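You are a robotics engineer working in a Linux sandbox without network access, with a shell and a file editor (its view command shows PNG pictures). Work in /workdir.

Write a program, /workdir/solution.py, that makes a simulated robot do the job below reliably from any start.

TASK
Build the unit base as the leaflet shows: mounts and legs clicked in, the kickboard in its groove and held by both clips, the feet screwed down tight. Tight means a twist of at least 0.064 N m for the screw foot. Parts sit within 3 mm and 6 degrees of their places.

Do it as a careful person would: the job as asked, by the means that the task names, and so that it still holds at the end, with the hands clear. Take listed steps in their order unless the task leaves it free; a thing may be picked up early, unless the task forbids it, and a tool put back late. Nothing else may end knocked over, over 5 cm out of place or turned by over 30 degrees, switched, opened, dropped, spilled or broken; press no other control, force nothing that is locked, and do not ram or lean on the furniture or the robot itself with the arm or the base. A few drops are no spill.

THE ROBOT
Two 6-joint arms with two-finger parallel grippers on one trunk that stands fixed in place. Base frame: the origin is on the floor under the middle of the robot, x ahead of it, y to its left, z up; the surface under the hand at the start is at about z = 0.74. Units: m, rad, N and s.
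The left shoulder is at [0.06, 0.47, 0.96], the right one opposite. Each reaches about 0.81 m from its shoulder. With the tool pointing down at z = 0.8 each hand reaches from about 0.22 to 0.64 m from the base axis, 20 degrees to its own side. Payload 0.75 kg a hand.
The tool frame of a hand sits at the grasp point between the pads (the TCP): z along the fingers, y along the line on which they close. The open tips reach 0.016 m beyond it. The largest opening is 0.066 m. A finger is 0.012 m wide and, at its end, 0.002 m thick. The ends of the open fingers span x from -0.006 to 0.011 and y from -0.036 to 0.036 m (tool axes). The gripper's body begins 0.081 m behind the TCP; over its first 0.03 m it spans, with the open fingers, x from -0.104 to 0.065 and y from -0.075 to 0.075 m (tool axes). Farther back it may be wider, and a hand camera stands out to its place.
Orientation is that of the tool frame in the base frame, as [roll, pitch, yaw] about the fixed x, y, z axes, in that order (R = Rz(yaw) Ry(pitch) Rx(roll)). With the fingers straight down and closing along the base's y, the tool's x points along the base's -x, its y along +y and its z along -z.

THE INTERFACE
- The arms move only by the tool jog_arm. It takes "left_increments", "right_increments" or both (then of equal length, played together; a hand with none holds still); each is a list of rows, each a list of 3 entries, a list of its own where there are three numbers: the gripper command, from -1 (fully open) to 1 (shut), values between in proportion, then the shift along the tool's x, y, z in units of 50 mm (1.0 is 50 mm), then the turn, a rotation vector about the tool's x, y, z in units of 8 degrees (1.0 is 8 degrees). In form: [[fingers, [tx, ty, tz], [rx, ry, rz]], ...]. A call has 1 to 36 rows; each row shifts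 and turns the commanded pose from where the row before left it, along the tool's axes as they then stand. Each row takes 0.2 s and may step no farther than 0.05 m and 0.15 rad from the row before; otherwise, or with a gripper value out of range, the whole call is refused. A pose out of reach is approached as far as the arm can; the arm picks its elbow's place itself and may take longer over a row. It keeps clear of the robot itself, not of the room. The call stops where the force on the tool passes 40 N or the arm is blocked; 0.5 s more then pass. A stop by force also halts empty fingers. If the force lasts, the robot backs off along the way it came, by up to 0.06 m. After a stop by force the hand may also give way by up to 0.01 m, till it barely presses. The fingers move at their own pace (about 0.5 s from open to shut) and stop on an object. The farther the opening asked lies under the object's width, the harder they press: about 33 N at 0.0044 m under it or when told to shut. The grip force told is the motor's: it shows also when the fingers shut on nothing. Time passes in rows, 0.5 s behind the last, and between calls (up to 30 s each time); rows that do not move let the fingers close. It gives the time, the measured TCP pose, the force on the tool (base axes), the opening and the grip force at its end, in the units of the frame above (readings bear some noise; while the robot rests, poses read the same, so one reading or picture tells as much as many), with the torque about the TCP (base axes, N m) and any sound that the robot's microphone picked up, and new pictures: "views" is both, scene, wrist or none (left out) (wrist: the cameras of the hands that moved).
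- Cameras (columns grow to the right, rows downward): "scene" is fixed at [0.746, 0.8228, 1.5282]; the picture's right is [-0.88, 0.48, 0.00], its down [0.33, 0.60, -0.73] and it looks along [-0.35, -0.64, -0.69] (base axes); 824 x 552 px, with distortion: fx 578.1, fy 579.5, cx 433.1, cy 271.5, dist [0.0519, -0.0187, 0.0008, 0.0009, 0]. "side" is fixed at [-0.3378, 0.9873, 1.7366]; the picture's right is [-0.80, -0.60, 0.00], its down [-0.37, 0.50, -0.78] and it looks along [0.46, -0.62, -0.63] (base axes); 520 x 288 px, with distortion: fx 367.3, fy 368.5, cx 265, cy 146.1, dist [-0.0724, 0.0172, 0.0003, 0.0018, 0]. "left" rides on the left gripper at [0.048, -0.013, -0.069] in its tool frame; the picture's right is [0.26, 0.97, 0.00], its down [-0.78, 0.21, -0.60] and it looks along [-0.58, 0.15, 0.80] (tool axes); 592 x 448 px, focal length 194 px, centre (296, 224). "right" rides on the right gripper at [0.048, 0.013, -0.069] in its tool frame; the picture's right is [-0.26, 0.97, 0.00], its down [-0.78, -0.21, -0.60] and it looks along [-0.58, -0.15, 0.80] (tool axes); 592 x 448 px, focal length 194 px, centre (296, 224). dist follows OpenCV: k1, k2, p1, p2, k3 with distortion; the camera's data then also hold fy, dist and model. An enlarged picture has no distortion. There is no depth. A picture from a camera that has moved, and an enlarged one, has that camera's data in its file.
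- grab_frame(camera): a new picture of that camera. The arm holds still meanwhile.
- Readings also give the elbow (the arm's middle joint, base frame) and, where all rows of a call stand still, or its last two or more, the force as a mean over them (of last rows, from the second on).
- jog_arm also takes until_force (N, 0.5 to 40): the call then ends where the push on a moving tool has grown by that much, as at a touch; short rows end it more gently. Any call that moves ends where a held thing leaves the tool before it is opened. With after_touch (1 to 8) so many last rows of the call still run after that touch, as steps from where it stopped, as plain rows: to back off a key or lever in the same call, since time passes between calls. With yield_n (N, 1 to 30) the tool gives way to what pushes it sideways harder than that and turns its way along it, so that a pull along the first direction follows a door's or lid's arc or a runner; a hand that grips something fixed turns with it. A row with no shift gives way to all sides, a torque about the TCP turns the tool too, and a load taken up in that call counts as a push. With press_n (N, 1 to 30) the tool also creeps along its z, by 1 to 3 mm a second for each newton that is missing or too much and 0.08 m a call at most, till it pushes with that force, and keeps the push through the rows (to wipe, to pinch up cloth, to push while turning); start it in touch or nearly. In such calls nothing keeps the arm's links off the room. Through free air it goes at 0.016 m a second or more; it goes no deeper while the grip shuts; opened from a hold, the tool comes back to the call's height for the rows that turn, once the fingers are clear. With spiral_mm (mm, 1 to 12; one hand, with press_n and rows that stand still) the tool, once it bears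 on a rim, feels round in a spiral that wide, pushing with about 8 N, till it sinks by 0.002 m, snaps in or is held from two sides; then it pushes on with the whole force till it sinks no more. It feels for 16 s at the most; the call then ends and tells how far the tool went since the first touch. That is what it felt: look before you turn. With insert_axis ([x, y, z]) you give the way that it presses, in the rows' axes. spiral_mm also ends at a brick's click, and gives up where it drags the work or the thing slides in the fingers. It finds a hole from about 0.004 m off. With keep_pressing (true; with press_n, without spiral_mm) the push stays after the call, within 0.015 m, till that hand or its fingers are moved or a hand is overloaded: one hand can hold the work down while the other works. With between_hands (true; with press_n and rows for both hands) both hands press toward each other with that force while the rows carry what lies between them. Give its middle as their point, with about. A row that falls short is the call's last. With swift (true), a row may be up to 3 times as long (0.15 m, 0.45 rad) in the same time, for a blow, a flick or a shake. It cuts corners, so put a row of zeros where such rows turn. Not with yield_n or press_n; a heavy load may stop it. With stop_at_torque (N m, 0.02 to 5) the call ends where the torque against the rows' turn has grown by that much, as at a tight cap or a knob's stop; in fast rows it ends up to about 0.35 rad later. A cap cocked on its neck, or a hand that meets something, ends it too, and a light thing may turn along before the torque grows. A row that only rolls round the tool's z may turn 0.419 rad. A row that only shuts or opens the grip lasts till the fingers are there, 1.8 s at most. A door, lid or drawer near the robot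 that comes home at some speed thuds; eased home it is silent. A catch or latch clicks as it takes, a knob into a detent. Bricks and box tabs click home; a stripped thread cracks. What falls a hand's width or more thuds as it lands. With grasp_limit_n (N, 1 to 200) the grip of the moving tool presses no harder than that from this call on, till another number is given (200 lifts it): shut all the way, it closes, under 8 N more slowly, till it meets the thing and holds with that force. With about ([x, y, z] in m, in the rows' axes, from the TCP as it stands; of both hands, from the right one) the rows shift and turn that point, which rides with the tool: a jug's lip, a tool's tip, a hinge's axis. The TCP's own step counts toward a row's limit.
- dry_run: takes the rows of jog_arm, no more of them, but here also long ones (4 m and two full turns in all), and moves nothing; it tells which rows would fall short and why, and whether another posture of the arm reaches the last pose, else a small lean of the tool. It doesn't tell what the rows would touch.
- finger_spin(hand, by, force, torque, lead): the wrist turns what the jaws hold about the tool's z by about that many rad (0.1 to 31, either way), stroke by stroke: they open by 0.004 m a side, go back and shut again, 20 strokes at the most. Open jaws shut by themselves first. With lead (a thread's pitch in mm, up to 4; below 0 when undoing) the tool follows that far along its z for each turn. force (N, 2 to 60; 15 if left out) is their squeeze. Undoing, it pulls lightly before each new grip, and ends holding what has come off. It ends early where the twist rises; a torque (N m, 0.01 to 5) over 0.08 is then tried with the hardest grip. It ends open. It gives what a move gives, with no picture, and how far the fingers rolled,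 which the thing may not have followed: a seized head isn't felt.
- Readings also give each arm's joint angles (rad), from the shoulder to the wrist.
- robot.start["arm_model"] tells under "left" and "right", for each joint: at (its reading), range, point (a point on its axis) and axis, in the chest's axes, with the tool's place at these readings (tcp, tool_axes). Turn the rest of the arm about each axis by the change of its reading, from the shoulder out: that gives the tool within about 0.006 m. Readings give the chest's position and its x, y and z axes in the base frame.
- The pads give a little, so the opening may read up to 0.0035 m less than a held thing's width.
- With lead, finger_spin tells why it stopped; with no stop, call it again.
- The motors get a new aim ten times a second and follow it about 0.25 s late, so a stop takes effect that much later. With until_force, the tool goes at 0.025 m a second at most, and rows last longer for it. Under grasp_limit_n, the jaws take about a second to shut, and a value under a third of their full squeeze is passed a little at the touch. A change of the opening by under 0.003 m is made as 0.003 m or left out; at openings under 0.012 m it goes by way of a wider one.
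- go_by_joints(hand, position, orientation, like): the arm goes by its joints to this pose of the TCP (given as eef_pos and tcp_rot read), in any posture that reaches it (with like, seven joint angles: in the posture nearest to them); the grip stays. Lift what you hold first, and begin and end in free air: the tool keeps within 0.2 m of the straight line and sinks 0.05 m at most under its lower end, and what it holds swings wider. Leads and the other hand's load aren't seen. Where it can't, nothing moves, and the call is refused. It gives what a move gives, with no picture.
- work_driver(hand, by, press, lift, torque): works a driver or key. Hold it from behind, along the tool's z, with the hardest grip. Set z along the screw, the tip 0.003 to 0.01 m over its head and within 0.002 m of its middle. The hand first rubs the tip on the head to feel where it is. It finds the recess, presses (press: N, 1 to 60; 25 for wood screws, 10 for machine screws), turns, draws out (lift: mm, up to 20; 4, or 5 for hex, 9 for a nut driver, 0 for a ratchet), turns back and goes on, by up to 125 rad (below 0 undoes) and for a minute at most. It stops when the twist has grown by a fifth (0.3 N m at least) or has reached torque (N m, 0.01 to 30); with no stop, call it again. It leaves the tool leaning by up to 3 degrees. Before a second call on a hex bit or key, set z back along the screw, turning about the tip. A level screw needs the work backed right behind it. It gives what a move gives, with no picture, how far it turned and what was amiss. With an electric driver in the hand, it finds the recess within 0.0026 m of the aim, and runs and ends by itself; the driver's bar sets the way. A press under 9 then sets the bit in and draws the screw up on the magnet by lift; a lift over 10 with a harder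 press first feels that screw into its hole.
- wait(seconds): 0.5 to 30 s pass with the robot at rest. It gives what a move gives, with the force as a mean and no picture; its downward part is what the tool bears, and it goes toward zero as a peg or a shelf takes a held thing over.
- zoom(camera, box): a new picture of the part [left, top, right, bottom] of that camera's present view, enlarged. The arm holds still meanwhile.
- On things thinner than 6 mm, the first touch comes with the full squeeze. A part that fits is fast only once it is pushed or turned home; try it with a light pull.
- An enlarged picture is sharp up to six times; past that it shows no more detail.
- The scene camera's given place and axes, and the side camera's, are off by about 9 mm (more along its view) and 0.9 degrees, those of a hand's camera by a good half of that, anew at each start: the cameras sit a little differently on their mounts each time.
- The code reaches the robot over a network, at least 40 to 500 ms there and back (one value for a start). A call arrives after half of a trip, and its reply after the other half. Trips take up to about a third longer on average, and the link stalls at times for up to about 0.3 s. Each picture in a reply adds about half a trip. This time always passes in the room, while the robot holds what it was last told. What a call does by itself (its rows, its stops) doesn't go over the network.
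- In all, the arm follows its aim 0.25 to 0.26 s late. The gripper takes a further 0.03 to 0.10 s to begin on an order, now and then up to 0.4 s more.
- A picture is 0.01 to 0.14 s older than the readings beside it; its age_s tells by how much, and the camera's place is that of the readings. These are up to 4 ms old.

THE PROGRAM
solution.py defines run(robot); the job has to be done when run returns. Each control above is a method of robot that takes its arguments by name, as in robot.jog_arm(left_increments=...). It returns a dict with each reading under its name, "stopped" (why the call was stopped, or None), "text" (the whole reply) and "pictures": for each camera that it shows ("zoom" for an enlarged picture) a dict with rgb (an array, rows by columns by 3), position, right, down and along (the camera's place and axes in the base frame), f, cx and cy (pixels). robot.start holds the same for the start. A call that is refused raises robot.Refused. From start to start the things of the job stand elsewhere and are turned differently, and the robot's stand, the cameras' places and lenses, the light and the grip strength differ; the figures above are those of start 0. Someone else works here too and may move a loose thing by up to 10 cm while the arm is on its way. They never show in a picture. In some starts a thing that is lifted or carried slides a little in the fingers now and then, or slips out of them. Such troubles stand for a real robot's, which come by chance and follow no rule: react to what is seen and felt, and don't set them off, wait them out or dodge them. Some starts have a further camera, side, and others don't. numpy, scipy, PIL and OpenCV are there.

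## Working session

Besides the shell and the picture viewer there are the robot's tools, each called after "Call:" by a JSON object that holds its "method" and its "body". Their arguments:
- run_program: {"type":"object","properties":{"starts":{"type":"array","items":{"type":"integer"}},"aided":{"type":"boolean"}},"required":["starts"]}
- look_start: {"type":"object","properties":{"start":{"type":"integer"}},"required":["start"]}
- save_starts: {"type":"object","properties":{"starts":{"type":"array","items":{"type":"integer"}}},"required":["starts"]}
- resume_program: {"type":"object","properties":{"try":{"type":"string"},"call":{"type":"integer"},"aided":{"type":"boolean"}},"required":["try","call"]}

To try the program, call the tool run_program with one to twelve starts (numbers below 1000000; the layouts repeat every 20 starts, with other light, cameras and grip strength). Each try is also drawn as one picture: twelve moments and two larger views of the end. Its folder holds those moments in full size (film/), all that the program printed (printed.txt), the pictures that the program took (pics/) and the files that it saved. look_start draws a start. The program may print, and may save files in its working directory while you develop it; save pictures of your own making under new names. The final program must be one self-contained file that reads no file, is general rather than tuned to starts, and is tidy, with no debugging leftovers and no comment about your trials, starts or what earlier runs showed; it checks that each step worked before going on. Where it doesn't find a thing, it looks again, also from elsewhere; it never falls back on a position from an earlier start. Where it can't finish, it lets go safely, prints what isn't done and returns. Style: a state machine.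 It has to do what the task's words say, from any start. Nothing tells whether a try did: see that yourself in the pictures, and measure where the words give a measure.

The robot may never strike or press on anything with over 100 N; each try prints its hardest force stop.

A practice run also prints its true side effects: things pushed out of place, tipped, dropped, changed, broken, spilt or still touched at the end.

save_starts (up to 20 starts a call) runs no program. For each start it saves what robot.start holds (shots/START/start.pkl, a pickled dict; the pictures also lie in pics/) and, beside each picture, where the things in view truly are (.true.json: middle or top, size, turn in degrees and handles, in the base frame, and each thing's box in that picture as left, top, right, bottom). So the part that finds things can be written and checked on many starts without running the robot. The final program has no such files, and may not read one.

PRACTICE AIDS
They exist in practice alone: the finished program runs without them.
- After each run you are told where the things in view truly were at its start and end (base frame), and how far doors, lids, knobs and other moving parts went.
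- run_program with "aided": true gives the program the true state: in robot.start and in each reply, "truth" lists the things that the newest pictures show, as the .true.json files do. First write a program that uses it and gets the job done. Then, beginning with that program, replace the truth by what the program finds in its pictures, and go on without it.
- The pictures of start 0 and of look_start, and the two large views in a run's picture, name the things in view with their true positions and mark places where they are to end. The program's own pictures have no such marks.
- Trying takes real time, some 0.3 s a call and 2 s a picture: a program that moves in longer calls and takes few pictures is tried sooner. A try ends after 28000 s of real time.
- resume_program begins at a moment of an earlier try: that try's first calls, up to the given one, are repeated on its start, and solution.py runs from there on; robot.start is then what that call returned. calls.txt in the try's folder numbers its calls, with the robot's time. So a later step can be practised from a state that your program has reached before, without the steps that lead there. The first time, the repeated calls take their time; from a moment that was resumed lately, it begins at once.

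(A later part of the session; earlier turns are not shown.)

Call:
{"method": "run_program", "body": {"starts": [201,217,202,206,210,212]}}

```text
start 201: the program ran to its end; ended at 2527 s after 1512 calls; force stops 0; side effects: none; picture: runs/038_start201/film.png
truly, at the start (base frame, m): unit floor middle [0.385, 0.063, 0.749], turned -91.0 degrees; kickboard middle [0.453, 0.26, 0.789], turned 178.0 degrees; kickboard clip middle [0.3, 0.536, 0.748], turned -142.0 degrees; kickboard clip middle [0.323, 0.341, 0.748], turned -69.0 degrees; leg mount middle [0.382, 0.565, 0.757], turned -101.0 degrees; unit leg middle [0.23, -0.166, 0.758], turned -132.0 degrees; screw foot middle [0.608, -0.077, 0.758], turned 27.0 degrees; leg mount middle [0.417, 0.374, 0.764], turned -90.0 degrees; unit leg middle [0.335, -0.148, 0.758], turned -44.0 degrees; screw foot middle [0.635, -0.211, 0.758], turned -168.0 degrees; leg mount middle [0.504, 0.567, 0.757], turned -22.0 degrees; unit leg middle [0.436, -0.136, 0.782], turned -87.0 degrees; screw foot middle [0.293, -0.313, 0.758], turned -65.0 degrees; leg mount middle [0.503, 0.374, 0.764], turned -90.0 degrees; unit leg middle [0.5, -0.154, 0.782], turned -88.0 degrees; screw foot middle [0.488, -0.432, 0.758], turned -129.0 degrees
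truly, at the end (base frame, m): unit floor middle [0.347, 0.024, 0.749], turned -92.0 degrees; kickboard middle [0.24, 0.027, 0.797], turned -92.0 degrees; kickboard clip middle [0.269, -0.074, 0.822], turned -91.0 degrees; kickboard clip middle [0.275, 0.126, 0.822], turned -91.0 degrees; leg mount middle [0.276, -0.074, 0.765], turned 173.0 degrees; unit leg middle [0.44, 0.121, 0.805], turned -77.0 degrees; screw foot middle [0.44, 0.121, 0.845], turned 31.0 degrees; leg mount middle [0.434, -0.079, 0.765], turned -32.0 degrees; unit leg middle [0.282, 0.126, 0.805], turned -74.0 degrees; screw foot middle [0.282, 0.126, 0.845], turned -128.0 degrees; leg mount middle [0.282, 0.126, 0.765], turned -75.0 degrees; unit leg middle [0.434, -0.079, 0.805], turned -78.0 degrees; screw foot middle [0.434, -0.079, 0.845], turned -48.0 degrees; leg mount middle [0.44, 0.121, 0.765], turned -108.0 degrees; unit leg middle [0.276, -0.074, 0.805], turned -66.0 degrees; screw foot middle [0.276, -0.074, 0.845], turned -87.0 degrees
The unit base is built.

start 217: the program ran to its end; ended at 2645 s after 1582 calls; force stops 0; side effects: none; picture: runs/038_start217/film.png
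truly, at the start (base frame, m): unit floor middle [0.413, 0.066, 0.749], turned -93.0 degrees; kickboard middle [0.469, 0.274, 0.789], turned 175.0 degrees; kickboard clip middle [0.382, 0.481, 0.748], turned -88.0 degrees; kickboard clip middle [0.347, 0.357, 0.748], turned -30.0 degrees; leg mount middle [0.568, 0.573, 0.757], turned 55.0 degrees; unit leg middle [0.318, -0.206, 0.758], turned 127.0 degrees; screw foot middle [0.466, -0.427, 0.758], turned 46.0 degrees; leg mount middle [0.457, 0.367, 0.764], turned -90.0 degrees; unit leg middle [0.412, -0.153, 0.758], turned 131.0 degrees; screw foot middle [0.32, -0.351, 0.758], turned 127.0 degrees; leg mount middle [0.543, 0.453, 0.764], turned -90.0 degrees; unit leg middle [0.477, -0.149, 0.758], turned 82.0 degrees; screw foot middle [0.549, -0.42, 0.758], turned 158.0 degrees; leg mount middle [0.643, 0.432, 0.757], turned -157.0 degrees; unit leg middle [0.62, -0.037, 0.758], turned 0.0 degrees; screw foot middle [0.618, -0.148, 0.758], turned 167.0 degrees
truly, at the end (base frame, m): unit floor middle [0.343, 0.03, 0.749], turned -93.0 degrees; kickboard middle [0.235, 0.037, 0.797], turned -93.0 degrees; kickboard clip middle [0.272, 0.134, 0.822], turned -95.0 degrees; kickboard clip middle [0.263, -0.065, 0.822], turned -95.0 degrees; leg mount middle [0.27, -0.066, 0.765], turned -19.0 degrees; unit leg middle [0.27, -0.066, 0.805], turned 147.0 degrees; screw foot middle [0.428, -0.074, 0.845], turned 72.0 degrees; leg mount middle [0.279, 0.133, 0.765], turned -117.0 degrees; unit leg middle [0.279, 0.133, 0.805], turned -119.0 degrees; screw foot middle [0.27, -0.066, 0.845], turned 154.0 degrees; leg mount middle [0.437, 0.126, 0.765], turned -121.0 degrees; unit leg middle [0.428, -0.074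, 0.805], turned 86.0 degrees; screw foot middle [0.437, 0.126, 0.845], turned 127.0 degrees; leg mount middle [0.428, -0.074, 0.765], turned 121.0 degrees; unit leg middle [0.437, 0.126, 0.805], turned -50.0 degrees; screw foot middle [0.279, 0.133, 0.845], turned -165.0 degrees
carry: right arm: stopped in row 8 (right hand): the held thing left the tool; the commanded pose is now the measured one
The unit base is built.

start 202: the program ran to its end; ended at 3843 s after 1944 calls; force stops 0; side effects: lg foot is still touched; picture: runs/038_start202/film.png
truly, at the start (base frame, m): unit floor middle [0.51, -0.053, 0.749], turned -87.0 degrees; kickboard middle [0.411, 0.158, 0.789], turned 175.0 degrees; kickboard clip middle [0.354, 0.409, 0.748], turned -166.0 degrees; kickboard clip middle [0.374, 0.302, 0.748], turned 162.0 degrees; leg mount middle [0.455, 0.343, 0.764], turned -92.0 degrees; unit leg middle [0.317, -0.246, 0.782], turned -95.0 degrees; screw foot middle [0.283, -0.484, 0.758], turned 23.0 degrees; leg mount middle [0.453, 0.257, 0.764], turned -92.0 degrees; unit leg middle [0.317, -0.167, 0.782], turned -87.0 degrees; screw foot middle [0.467, -0.557, 0.758], turned -163.0 degrees; leg mount middle [0.593, 0.461, 0.757], turned -143.0 degrees; unit leg middle [0.443, -0.276, 0.758], turned 151.0 degrees; screw foot middle [0.304, -0.336, 0.758], turned 10.0 degrees; leg mount middle [0.62, 0.159, 0.757], turned -110.0 degrees; unit leg middle [0.641, -0.298, 0.758], turned 103.0 degrees; screw foot middle [0.561, -0.325, 0.759], turned 142.0 degrees
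truly, at the end (base frame, m): unit floor middle [0.349, -0.053, 0.749], turned -84.0 degrees; kickboard middle [0.242, -0.064, 0.797], turned -84.0 degrees; kickboard clip middle [0.285, -0.16, 0.822], turned -84.0 degrees; kickboard clip middle [0.263, 0.039, 0.822], turned -84.0 degrees; leg mount middle [0.292, -0.159, 0.765], turned -131.0 degrees; unit leg middle [0.292, -0.159, 0.805], turned -86.0 degrees; screw foot middle [0.271, 0.04, 0.845], turned 99.0 degrees; leg mount middle [0.449, -0.143, 0.765], turned -175.0 degrees; unit leg middle [0.449, -0.143, 0.805], turned -141.0 degrees; screw foot middle [0.449, -0.143, 0.845], turned -118.0 degrees; leg mount middle [0.271, 0.04, 0.765], turned 177.0 degrees; unit leg middle [0.428, 0.056, 0.805], turned -50.0 degrees; screw foot middle [0.292, -0.159, 0.845], turned 38.0 degrees; leg mount middle [0.428, 0.056, 0.765], turned -5.0 degrees; unit leg middle [0.271, 0.04, 0.805], turned -96.0 degrees; screw foot middle [0.29, 0.27, 0.804], turned 0.0 degrees
carry: the foot is not seen in the jaws
carry: the foot is not seen in the jaws
carry: the foot is not seen in the jaws
carry: the foot is not seen in the jaws
carry: the foot is not seen in the jaws
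carry: the foot is not seen in the jaws
carry: the foot is not seen in the jaws
carry: the foot is not seen in the jaws
carry: the foot is not seen in the jaws
carry: the foot is not seen in the jaws
carry: the foot is not seen in the jaws
carry: the foot is not seen in the jaws
carry: the foot is not seen in the jaws
carry: the foot is not seen in the jaws
carry: the foot is not seen in the jaws
carry: the foot is not seen in the jaws
carry: the foot is not seen in the jaws
carry: the foot is not seen in the jaws
carry: the foot is not seen in the jaws
carry: the foot is not seen in the jaws
carry: the foot is not seen in the jaws
carry: the foot is not seen in the jaws
carry: the foot is not seen in the jaws
carry: the foot is not seen in the jaws
carry: the foot is not seen in the jaws
carry: the foot is not seen in the jaws
carry: the foot is not seen in the jaws
carry: the foot is not seen in the jaws
carry: the foot is not seen in the jaws
carry: the foot is not seen in the jaws
finish: the foot is not seen in the jaws
finish: the foot is not seen in the jaws
finish: the foot is not seen in the jaws
finish: the foot is not seen in the jaws
Not done: foot

start 206: the program ran to its end; ended at 3026 s after 1526 calls; force stops 0; side effects: none; picture: runs/038_start206/film.png
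truly, at the start (base frame, m): unit floor middle [0.4, 0.016, 0.749], turned -91.0 degrees; kickboard middle [0.413, 0.223, 0.789], turned 177.0 degrees; kickboard clip middle [0.301, 0.475, 0.748], turned -61.0 degrees; kickboard clip middle [0.294, 0.34, 0.748], turned 1.0 degrees; leg mount middle [0.392, 0.413, 0.764], turned -89.0 degrees; unit leg middle [0.212, -0.17, 0.782], turned -98.0 degrees; screw foot middle [0.238, -0.337, 0.758], turned -152.0 degrees; leg mount middle [0.392, 0.327, 0.764], turned -89.0 degrees; unit leg middle [0.345, -0.199, 0.758], turned 11.0 degrees; screw foot middle [0.383, -0.53, 0.758], turned -52.0 degrees; leg mount middle [0.482, 0.548, 0.757], turned -60.0 degrees; unit leg middle [0.488, -0.211, 0.758], turned 167.0 degrees; screw foot middle [0.46, -0.312, 0.762], turned -91.0 degrees; leg mount middle [0.59, 0.314, 0.757], turned 62.0 degrees; unit leg middle [0.586, -0.145, 0.758], turned -96.0 degrees; screw foot middle [0.628, -0.409, 0.758], turned 35.0 degrees
truly, at the end (base frame, m): unit floor middle [0.365, 0.006, 0.749], turned -92.0 degrees; kickboard middle [0.257, 0.01, 0.797], turned -92.0 degrees; kickboard clip middle [0.294, 0.109, 0.822], turned -91.0 degrees; kickboard clip middle [0.286, -0.091, 0.822], turned -90.0 degrees; leg mount middle [0.301, 0.109, 0.765], turned -120.0 degrees; unit leg middle [0.451, -0.097, 0.805], turned -63.0 degrees; screw foot middle [0.459, 0.103, 0.845], turned -24.0 degrees; leg mount middle [0.451, -0.097, 0.765], turned -148.0 degrees; unit leg middle [0.301, 0.109, 0.805], turned -163.0 degrees; screw foot middle [0.294, -0.091, 0.845], turned 16.0 degrees; leg mount middle [0.459, 0.103, 0.765], turned -112.0 degrees; unit leg middle [0.459, 0.103,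 0.805], turned -83.0 degrees; screw foot middle [0.451, -0.097, 0.845], turned -67.0 degrees; leg mount middle [0.294, -0.091, 0.765], turned 18.0 degrees; unit leg middle [0.294, -0.091, 0.805], turned 73.0 degrees; screw foot middle [0.301, 0.109, 0.845], turned 59.0 degrees
The unit base is built.

start 210: the program ran to its end; ended at 2952 s after 1447 calls; force stops 0; side effects: none; picture: runs/038_start210/film.png
truly, at the start (base frame, m): unit floor middle [0.5, 0.101, 0.749], turned 81.0 degrees; kickboard middle [0.517, 0.323, 0.789], turned 178.0 degrees; kickboard clip middle [0.395, 0.563, 0.748], turned 21.0 degrees; kickboard clip middle [0.345, 0.417, 0.748], turned 13.0 degrees; leg mount middle [0.499, 0.498, 0.764], turned -79.0 degrees; unit leg middle [0.349, -0.129, 0.758], turned -28.0 degrees; screw foot middle [0.345, -0.332, 0.758], turned -150.0 degrees; leg mount middle [0.516, 0.414, 0.764], turned -79.0 degrees; unit leg middle [0.468, -0.114, 0.782], turned -92.0 degrees; screw foot middle [0.663, -0.329, 0.758], turned 133.0 degrees; leg mount middle [0.712, 0.52, 0.757], turned 123.0 degrees; unit leg middle [0.558, -0.129, 0.758], turned -8.0 degrees; screw foot middle [0.579, -0.378, 0.758], turned 15.0 degrees; leg mount middle [0.6, 0.43, 0.764], turned -79.0 degrees; unit leg middle [0.705, -0.186, 0.758], turned -164.0 degrees; screw foot middle [0.387, -0.247, 0.758], turned 142.0 degrees
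truly, at the end (base frame, m): unit floor middle [0.374, 0.06, 0.749], turned 85.0 degrees; kickboard middle [0.511, 0.395, 0.775], turned 179.0 degrees; kickboard clip middle [0.395, 0.563, 0.748], turned 21.0 degrees; kickboard clip middle [0.34, 0.417, 0.748], turned 19.0 degrees; leg mount middle [0.293, 0.167, 0.765], turned -109.0 degrees; unit leg middle [0.45, 0.154, 0.805], turned -61.0 degrees; screw foot middle [0.345, -0.332, 0.758], turned -150.0 degrees; leg mount middle [0.276, -0.032, 0.765], turned -129.0 degrees; unit leg middle [0.276, -0.032, 0.805], turned -68.0 degrees; screw foot middle [0.663, -0.329, 0.758], turned 133.0 degrees; leg mount middle [0.433, -0.046, 0.765], turned 69.0 degrees; unit leg middle [0.293, 0.167, 0.805], turned -55.0 degrees; screw foot middle [0.579, -0.378, 0.758], turned 15.0 degrees; leg mount middle [0.45, 0.154, 0.765], turned -80.0 degrees; unit leg middle [0.433, -0.046, 0.805], turned -95.0 degrees; screw foot middle [0.387, -0.247, 0.758], turned 142.0 degrees
carry: the seat of the kickboard is not where it was
carry: the seat of the kickboard is not where it was
set_down: left arm: does not come to its aim
set_down: left arm: does not come to its aim
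examine: the kickboard is not where it was
make_room: there is no way to take a kickboard to its seat
make_room: there is no way to take a kickboard to its seat
make_room: there is no way to take a kickboard to its seat
make_room: there is no way to take a kickboard to its seat
make_room: there is no way to take a kickboard to its seat
make_room: there is no way to take a kickboard to its seat
make_room: there is no way to take a kickboard to its seat
make_room: there is no way to take a kickboard to its seat
make_room: there is no way to take a kickboard to its seat
make_room: there is no way to take a kickboard to its seat
make_room: there is no way to take a kickboard to its seat
make_room: there is no way to take a kickboard to its seat
make_room: there is no way to take a kickboard to its seat
make_room: there is no way to take a kickboard to its seat
make_room: there is no way to take a kickboard to its seat
make_room: there is no way to take a kickboard to its seat
make_room: there is no way to take a kickboard to its seat
make_room: there is no way to take a kickboard to its seat
make_room: there is no way to take a kickboard to its seat
make_room: there is no way to take a kickboard to its seat
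make_room: there is no way to take a kickboard to its seat
make_room: there is no way to take a kickboard to its seat
make_room: there is no way to take a kickboard to its seat
make_room: there is no way to take a kickboard to its seat
make_room: there is no way to take a kickboard to its seat
Not done: kickboard, clip, clip, foot, foot, foot, foot

start 212: the program ran to its end; ended at 2850 s after 1662 calls; force stops 0; side effects: none; picture: runs/038_start212/film.png
truly, at the start (base frame, m): unit floor middle [0.424, 0.122, 0.749], turned -89.0 degrees; kickboard middle [0.425, 0.326, 0.789], turned -177.0 degrees; kickboard clip middle [0.298, 0.514, 0.748], turned -8.0 degrees; kickboard clip middle [0.326, 0.418, 0.748], turned -63.0 degrees; leg mount middle [0.46, 0.531, 0.764], turned -88.0 degrees; unit leg middle [0.282, -0.086, 0.758], turned -166.0 degrees; screw foot middle [0.581, -0.305, 0.758], turned -26.0 degrees; leg mount middle [0.463, 0.445, 0.764], turned -88.0 degrees; unit leg middle [0.331, -0.133, 0.758], turned 3.0 degrees; screw foot middle [0.607, -0.21, 0.758], turned -107.0 degrees; leg mount middle [0.68, 0.35, 0.757], turned -63.0 degrees; unit leg middle [0.499, -0.095, 0.758], turned -126.0 degrees; screw foot middle [0.283, -0.286, 0.758], turned 67.0 degrees; leg mount middle [0.549, 0.448, 0.764], turned -88.0 degrees; unit leg middle [0.591, -0.133, 0.758], turned 86.0 degrees; screw foot middle [0.368, -0.411, 0.758], turned -91.0 degrees
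truly, at the end (base frame, m): unit floor middle [0.348, 0.011, 0.749], turned -88.0 degrees; kickboard middle [0.24, 0.008, 0.797], turned -88.0 degrees; kickboard clip middle [0.276, -0.091, 0.822], turned -88.0 degrees; kickboard clip middle [0.27, 0.109, 0.822], turned -89.0 degrees; leg mount middle [0.435, 0.114, 0.765], turned -120.0 degrees; unit leg middle [0.441, -0.086, 0.805], turned -83.0 degrees; screw foot middle [0.435, 0.114, 0.845], turned 17.0 degrees; leg mount middle [0.277, 0.109, 0.765], turned -106.0 degrees; unit leg middle [0.277, 0.109, 0.805], turned -156.0 degrees; screw foot middle [0.277, 0.109, 0.845], turned -66.0 degrees; leg mount middle [0.441, -0.086, 0.765], turned -15.0 degrees; unit leg middle [0.435, 0.114, 0.805], turned -141.0 degrees; screw foot middle [0.441, -0.086, 0.845], turned 79.0 degrees; leg mount middle [0.283, -0.091, 0.765], turned -141.0 degrees; unit leg middle [0.283, -0.091, 0.805], turned -108.0 degrees; screw foot middle [0.283, -0.091, 0.845], turned -39.0 degrees
examine: the leg is not where it was
The unit base is built.
```

```bash
cd /workdir && ls runs/038_start202 runs/038_start202/film && ls runs/038_start202/pics | tail -20 && ls runs/038_start202/pics | wc -l && tail -150 runs/038_start202/calls.txt | cut -c1-200 | head -60
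```

```text
runs/038_start202:
calls.txt
film
film.png
pics
printed.txt
solution.py

runs/038_start202/film:
00_0s.png
01_76s.png
02_181s.png
03_380s.png
04_722s.png
05_988s.png
06_1351s.png
07_1852s.png
08_2523s.png
09_2946s.png
10_3444s.png
11_3843s.png
942_zoom.json
942_zoom.png
947_zoom.json
947_zoom.png
951_zoom.json
951_zoom.png
956_zoom.json
956_zoom.png
962_zoom.json
962_zoom.png
974_zoom.json
974_zoom.png
975_left.json
975_left.png
976_zoom.json
976_zoom.png
995_zoom.json
995_zoom.png
996_left.json
996_left.png
622
1795 3469.8 s jog_arm
1796 3474.5 s jog_arm
1797 3476.6 s jog_arm
1798 3477.4 s jog_arm
1799 3477.6 s zoom
1800 3479.3 s jog_arm
1801 3481.5 s jog_arm
1802 3486.0 s jog_arm
1803 3493.0 s jog_arm
1804 3493.9 s jog_arm
1805 3494.1 s grab_frame
1806 3501.3 s jog_arm
1807 3505.8 s jog_arm
1808 3507.9 s jog_arm
1809 3508.8 s jog_arm
1810 3509.0 s zoom
1811 3510.7 s jog_arm
1812 3512.9 s jog_arm
1813 3517.3 s jog_arm
1814 3522.8 s jog_arm
1815 3523.7 s jog_arm
1816 3523.9 s grab_frame
1817 3529.5 s jog_arm
1818 3534.3 s jog_arm
1819 3536.4 s jog_arm
1820 3537.3 s jog_arm
1821 3537.6 s zoom
1822 3539.3 s jog_arm
1823 3541.4 s jog_arm
1824 3545.9 s jog_arm
1825 3552.5 s jog_arm
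1826 3553.4 s jog_arm
1827 3553.6 s grab_frame
1828 3560.7 s jog_arm
1829 3565.2 s jog_arm
1830 3567.3 s jog_arm
1831 3568.2 s jog_arm
1832 3568.3 s zoom
1833 3570.2 s jog_arm
1834 3572.4 s jog_arm
1835 3576.9 s jog_arm
1836 3584.3 s jog_arm
1837 3585.2 s jog_arm
1838 3585.4 s grab_frame
1839 3590.4 s jog_arm
1840 3591.3 s jog_arm
1841 3591.5 s grab_frame
1842 3594.4 s jog_arm
1843 3595.3 s jog_arm
1844 3595.5 s grab_frame
1845 3600.7 s jog_arm
1846 3605.2 s jog_arm
1847 3607.3 s jog_arm
1848 3608.2 s jog_arm
1849 3608.4 s zoom
1850 3610.1 s jog_arm
1851 3612.3 s jog_arm
1852 3616.8 s jog_arm
1853 3623.8 s jog_arm
1854 3624.7 s jog_arm
```

View /workdir/runs/038_start202/film.png

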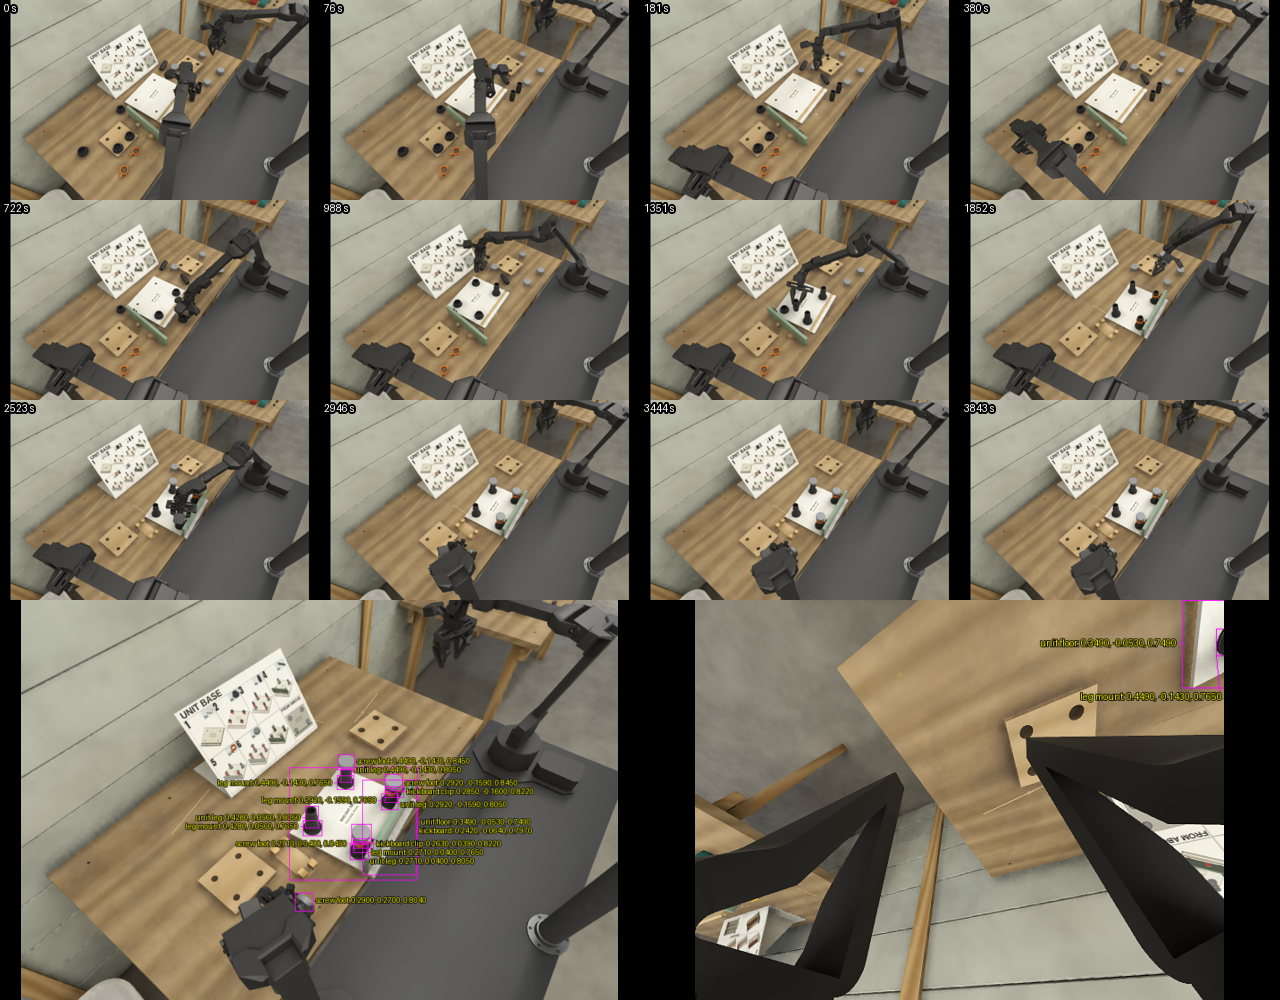

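View /workdir/runs/038_start210/film.png

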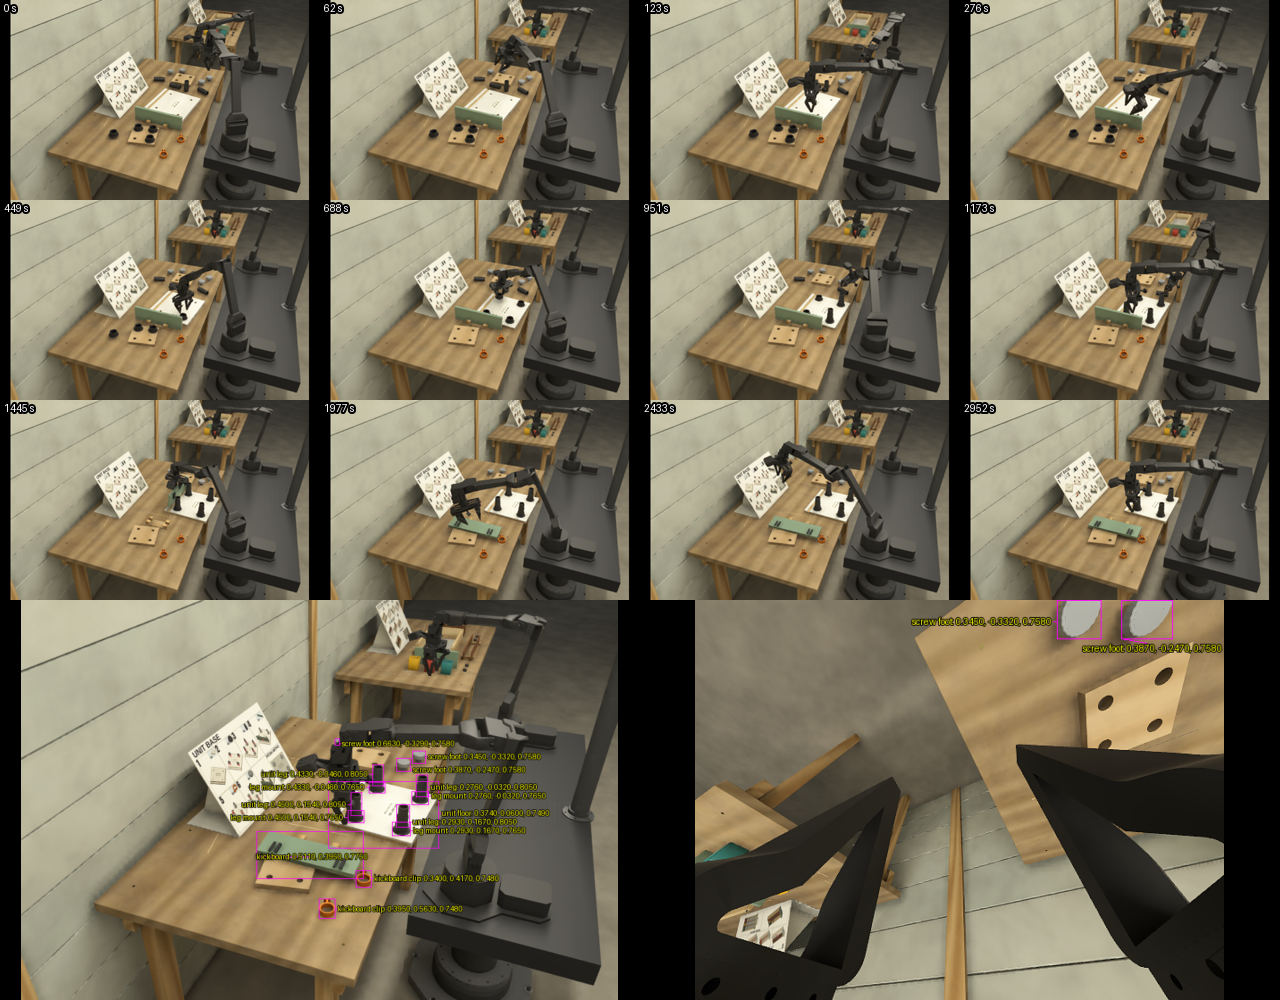

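```bash
cd /workdir && cat mont.py && ls runs/038_start202/pics/*.png | sed 's#.*/##' | sort -n | tail -95 | tr '\n' ' '; echo; ls runs/038_start210/pics/*.png | sed 's#.*/##' | sort -n | awk -F_ '$1>700 && $1<1000' | tr '\n' ' '; grep -n "" runs/038_start210/calls.txt | awk '$2>1250 && $2<1700' | cut -d: -f2 | grep -v jog_arm | tr '\n' ';'
```

```text
import sys,cv2,numpy as np
def mont(ims,cols,out,scale=1.0):
    ims=[cv2.imread(i) if isinstance(i,str) else i for i in ims]
    ims=[cv2.resize(i,None,fx=scale,fy=scale,interpolation=cv2.INTER_AREA if scale<1 else cv2.INTER_CUBIC) for i in ims]
    h=max(i.shape[0] for i in ims);w=max(i.shape[1] for i in ims)
    rows=(len(ims)+cols-1)//cols
    M=np.zeros((rows*h,cols*w,3),np.uint8)
    for k,i in enumerate(ims):
        M[k//cols*h:k//cols*h+i.shape[0],k%cols*w:k%cols*w+i.shape[1]]=i
    cv2.imwrite(out,M)
if __name__=='__main__':
    mont(sys.argv[4:],int(sys.argv[2]),sys.argv[1],float(sys.argv[3]))
1499_zoom.png 1514_zoom.png 1515_right.png 1528_zoom.png 1533_zoom.png 1539_zoom.png 1553_zoom.png 1554_left.png 1567_zoom.png 1572_zoom.png 1578_zoom.png 1590_zoom.png 1596_right.png 1600_zoom.png 1606_right.png 1611_zoom.png 1617_right.png 1622_zoom.png 1628_right.png 1633_zoom.png 1639_right.png 1642_right.png 1647_zoom.png 1648_left.png 1660_zoom.png 1665_zoom.png 1672_zoom.png 1684_zoom.png 1690_right.png 1693_right.png 1696_right.png 1700_zoom.png 1705_right.png 1710_zoom.png 1716_right.png 1721_zoom.png 1727_right.png 1730_right.png 1734_right.png 1739_zoom.png 1745_right.png 1750_zoom.png 1756_right.png 1761_zoom.png 1767_right.png 1772_zoom.png 1778_right.png 1783_zoom.png 1789_right.png 1794_zoom.png 1801_right.png 1804_right.png 1809_zoom.png 1815_right.png 1820_zoom.png 1826_right.png 1831_zoom.png 1837_right.png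 1840_right.png 1843_right.png 1846_right.png 1851_zoom.png 1857_right.png 1862_zoom.png 1869_right.png 1872_right.png 1877_zoom.png 1883_right.png 1888_zoom.png 1894_right.png 1899_zoom.png 1905_right.png 1910_zoom.png 1916_right.png 1919_right.png 1922_right.png 1927_zoom.png 1933_right.png 1937_right.png 1940_right.png 1945_zoom.png 1951_right.png 1956_zoom.png 1962_right.png 1965_right.png 1968_right.png 1973_zoom.png 1979_right.png 1984_zoom.png 1990_right.png 1995_zoom.png 2002_zoom.png 2009_zoom.png 2017_zoom.png 2024_zoom.png 
703_zoom.png 708_zoom.png 715_zoom.png 728_zoom.png 729_right.png 741_zoom.png 746_zoom.png 751_zoom.png 763_zoom.png 764_left.png 765_zoom.png 785_zoom.png 786_left.png 792_zoom.png 814_left.png 819_zoom.png 842_left.png 845_zoom.png 849_zoom.png 854_zoom.png 867_zoom.png 868_left.png 874_right.png 880_zoom.png 881_left.png 887_right.png 892_zoom.png 893_left.png 906_right.png 912_zoom.png 913_left.png 926_right.png 931_zoom.png 932_left.png 945_zoom.png 951_zoom.png 959_left.png 962_left.png 965_left.png 968_left.png 971_left.png 974_left.png 982_left.png 985_left.png 988_left.png 991_left.png 994_left.png 997_left.png 708 1251.0 s zoom;709 1251.2 s grab_frame;710 1251.4 s zoom;730 1283.0 s zoom;731 1283.1 s grab_frame;737 1292.0 s zoom;758 1320.1 s grab_frame;763 1327.1 s zoom;786 1359.3 s grab_frame;789 1364.8 s zoom;792 1371.7 s zoom;797 1379.5 s zoom;810 1410.8 s zoom;811 1411.0 s grab_frame;817 1428.9 s grab_frame;822 1445.8 s zoom;823 1446.0 s grab_frame;829 1463.9 s grab_frame;834 1481.4 s zoom;835 1481.6 s grab_frame;844 1498.4 s go_by_joints;848 1514.5 s grab_frame;853 1532.2 s zoom;854 1532.4 s grab_frame;863 1549.0 s go_by_joints;867 1563.5 s grab_frame;872 1579.7 s zoom;873 1579.9 s grab_frame;886 1602.0 s zoom;891 1612.9 s zoom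;899 1633.2 s grab_frame;902 1641.6 s grab_frame;905 1646.6 s grab_frame;908 1653.1 s grab_frame;911 1660.8 s grab_frame;914 1666.8 s grab_frame;921 1688.1 s grab_frame;924 1692.6 s grab_frame;
```

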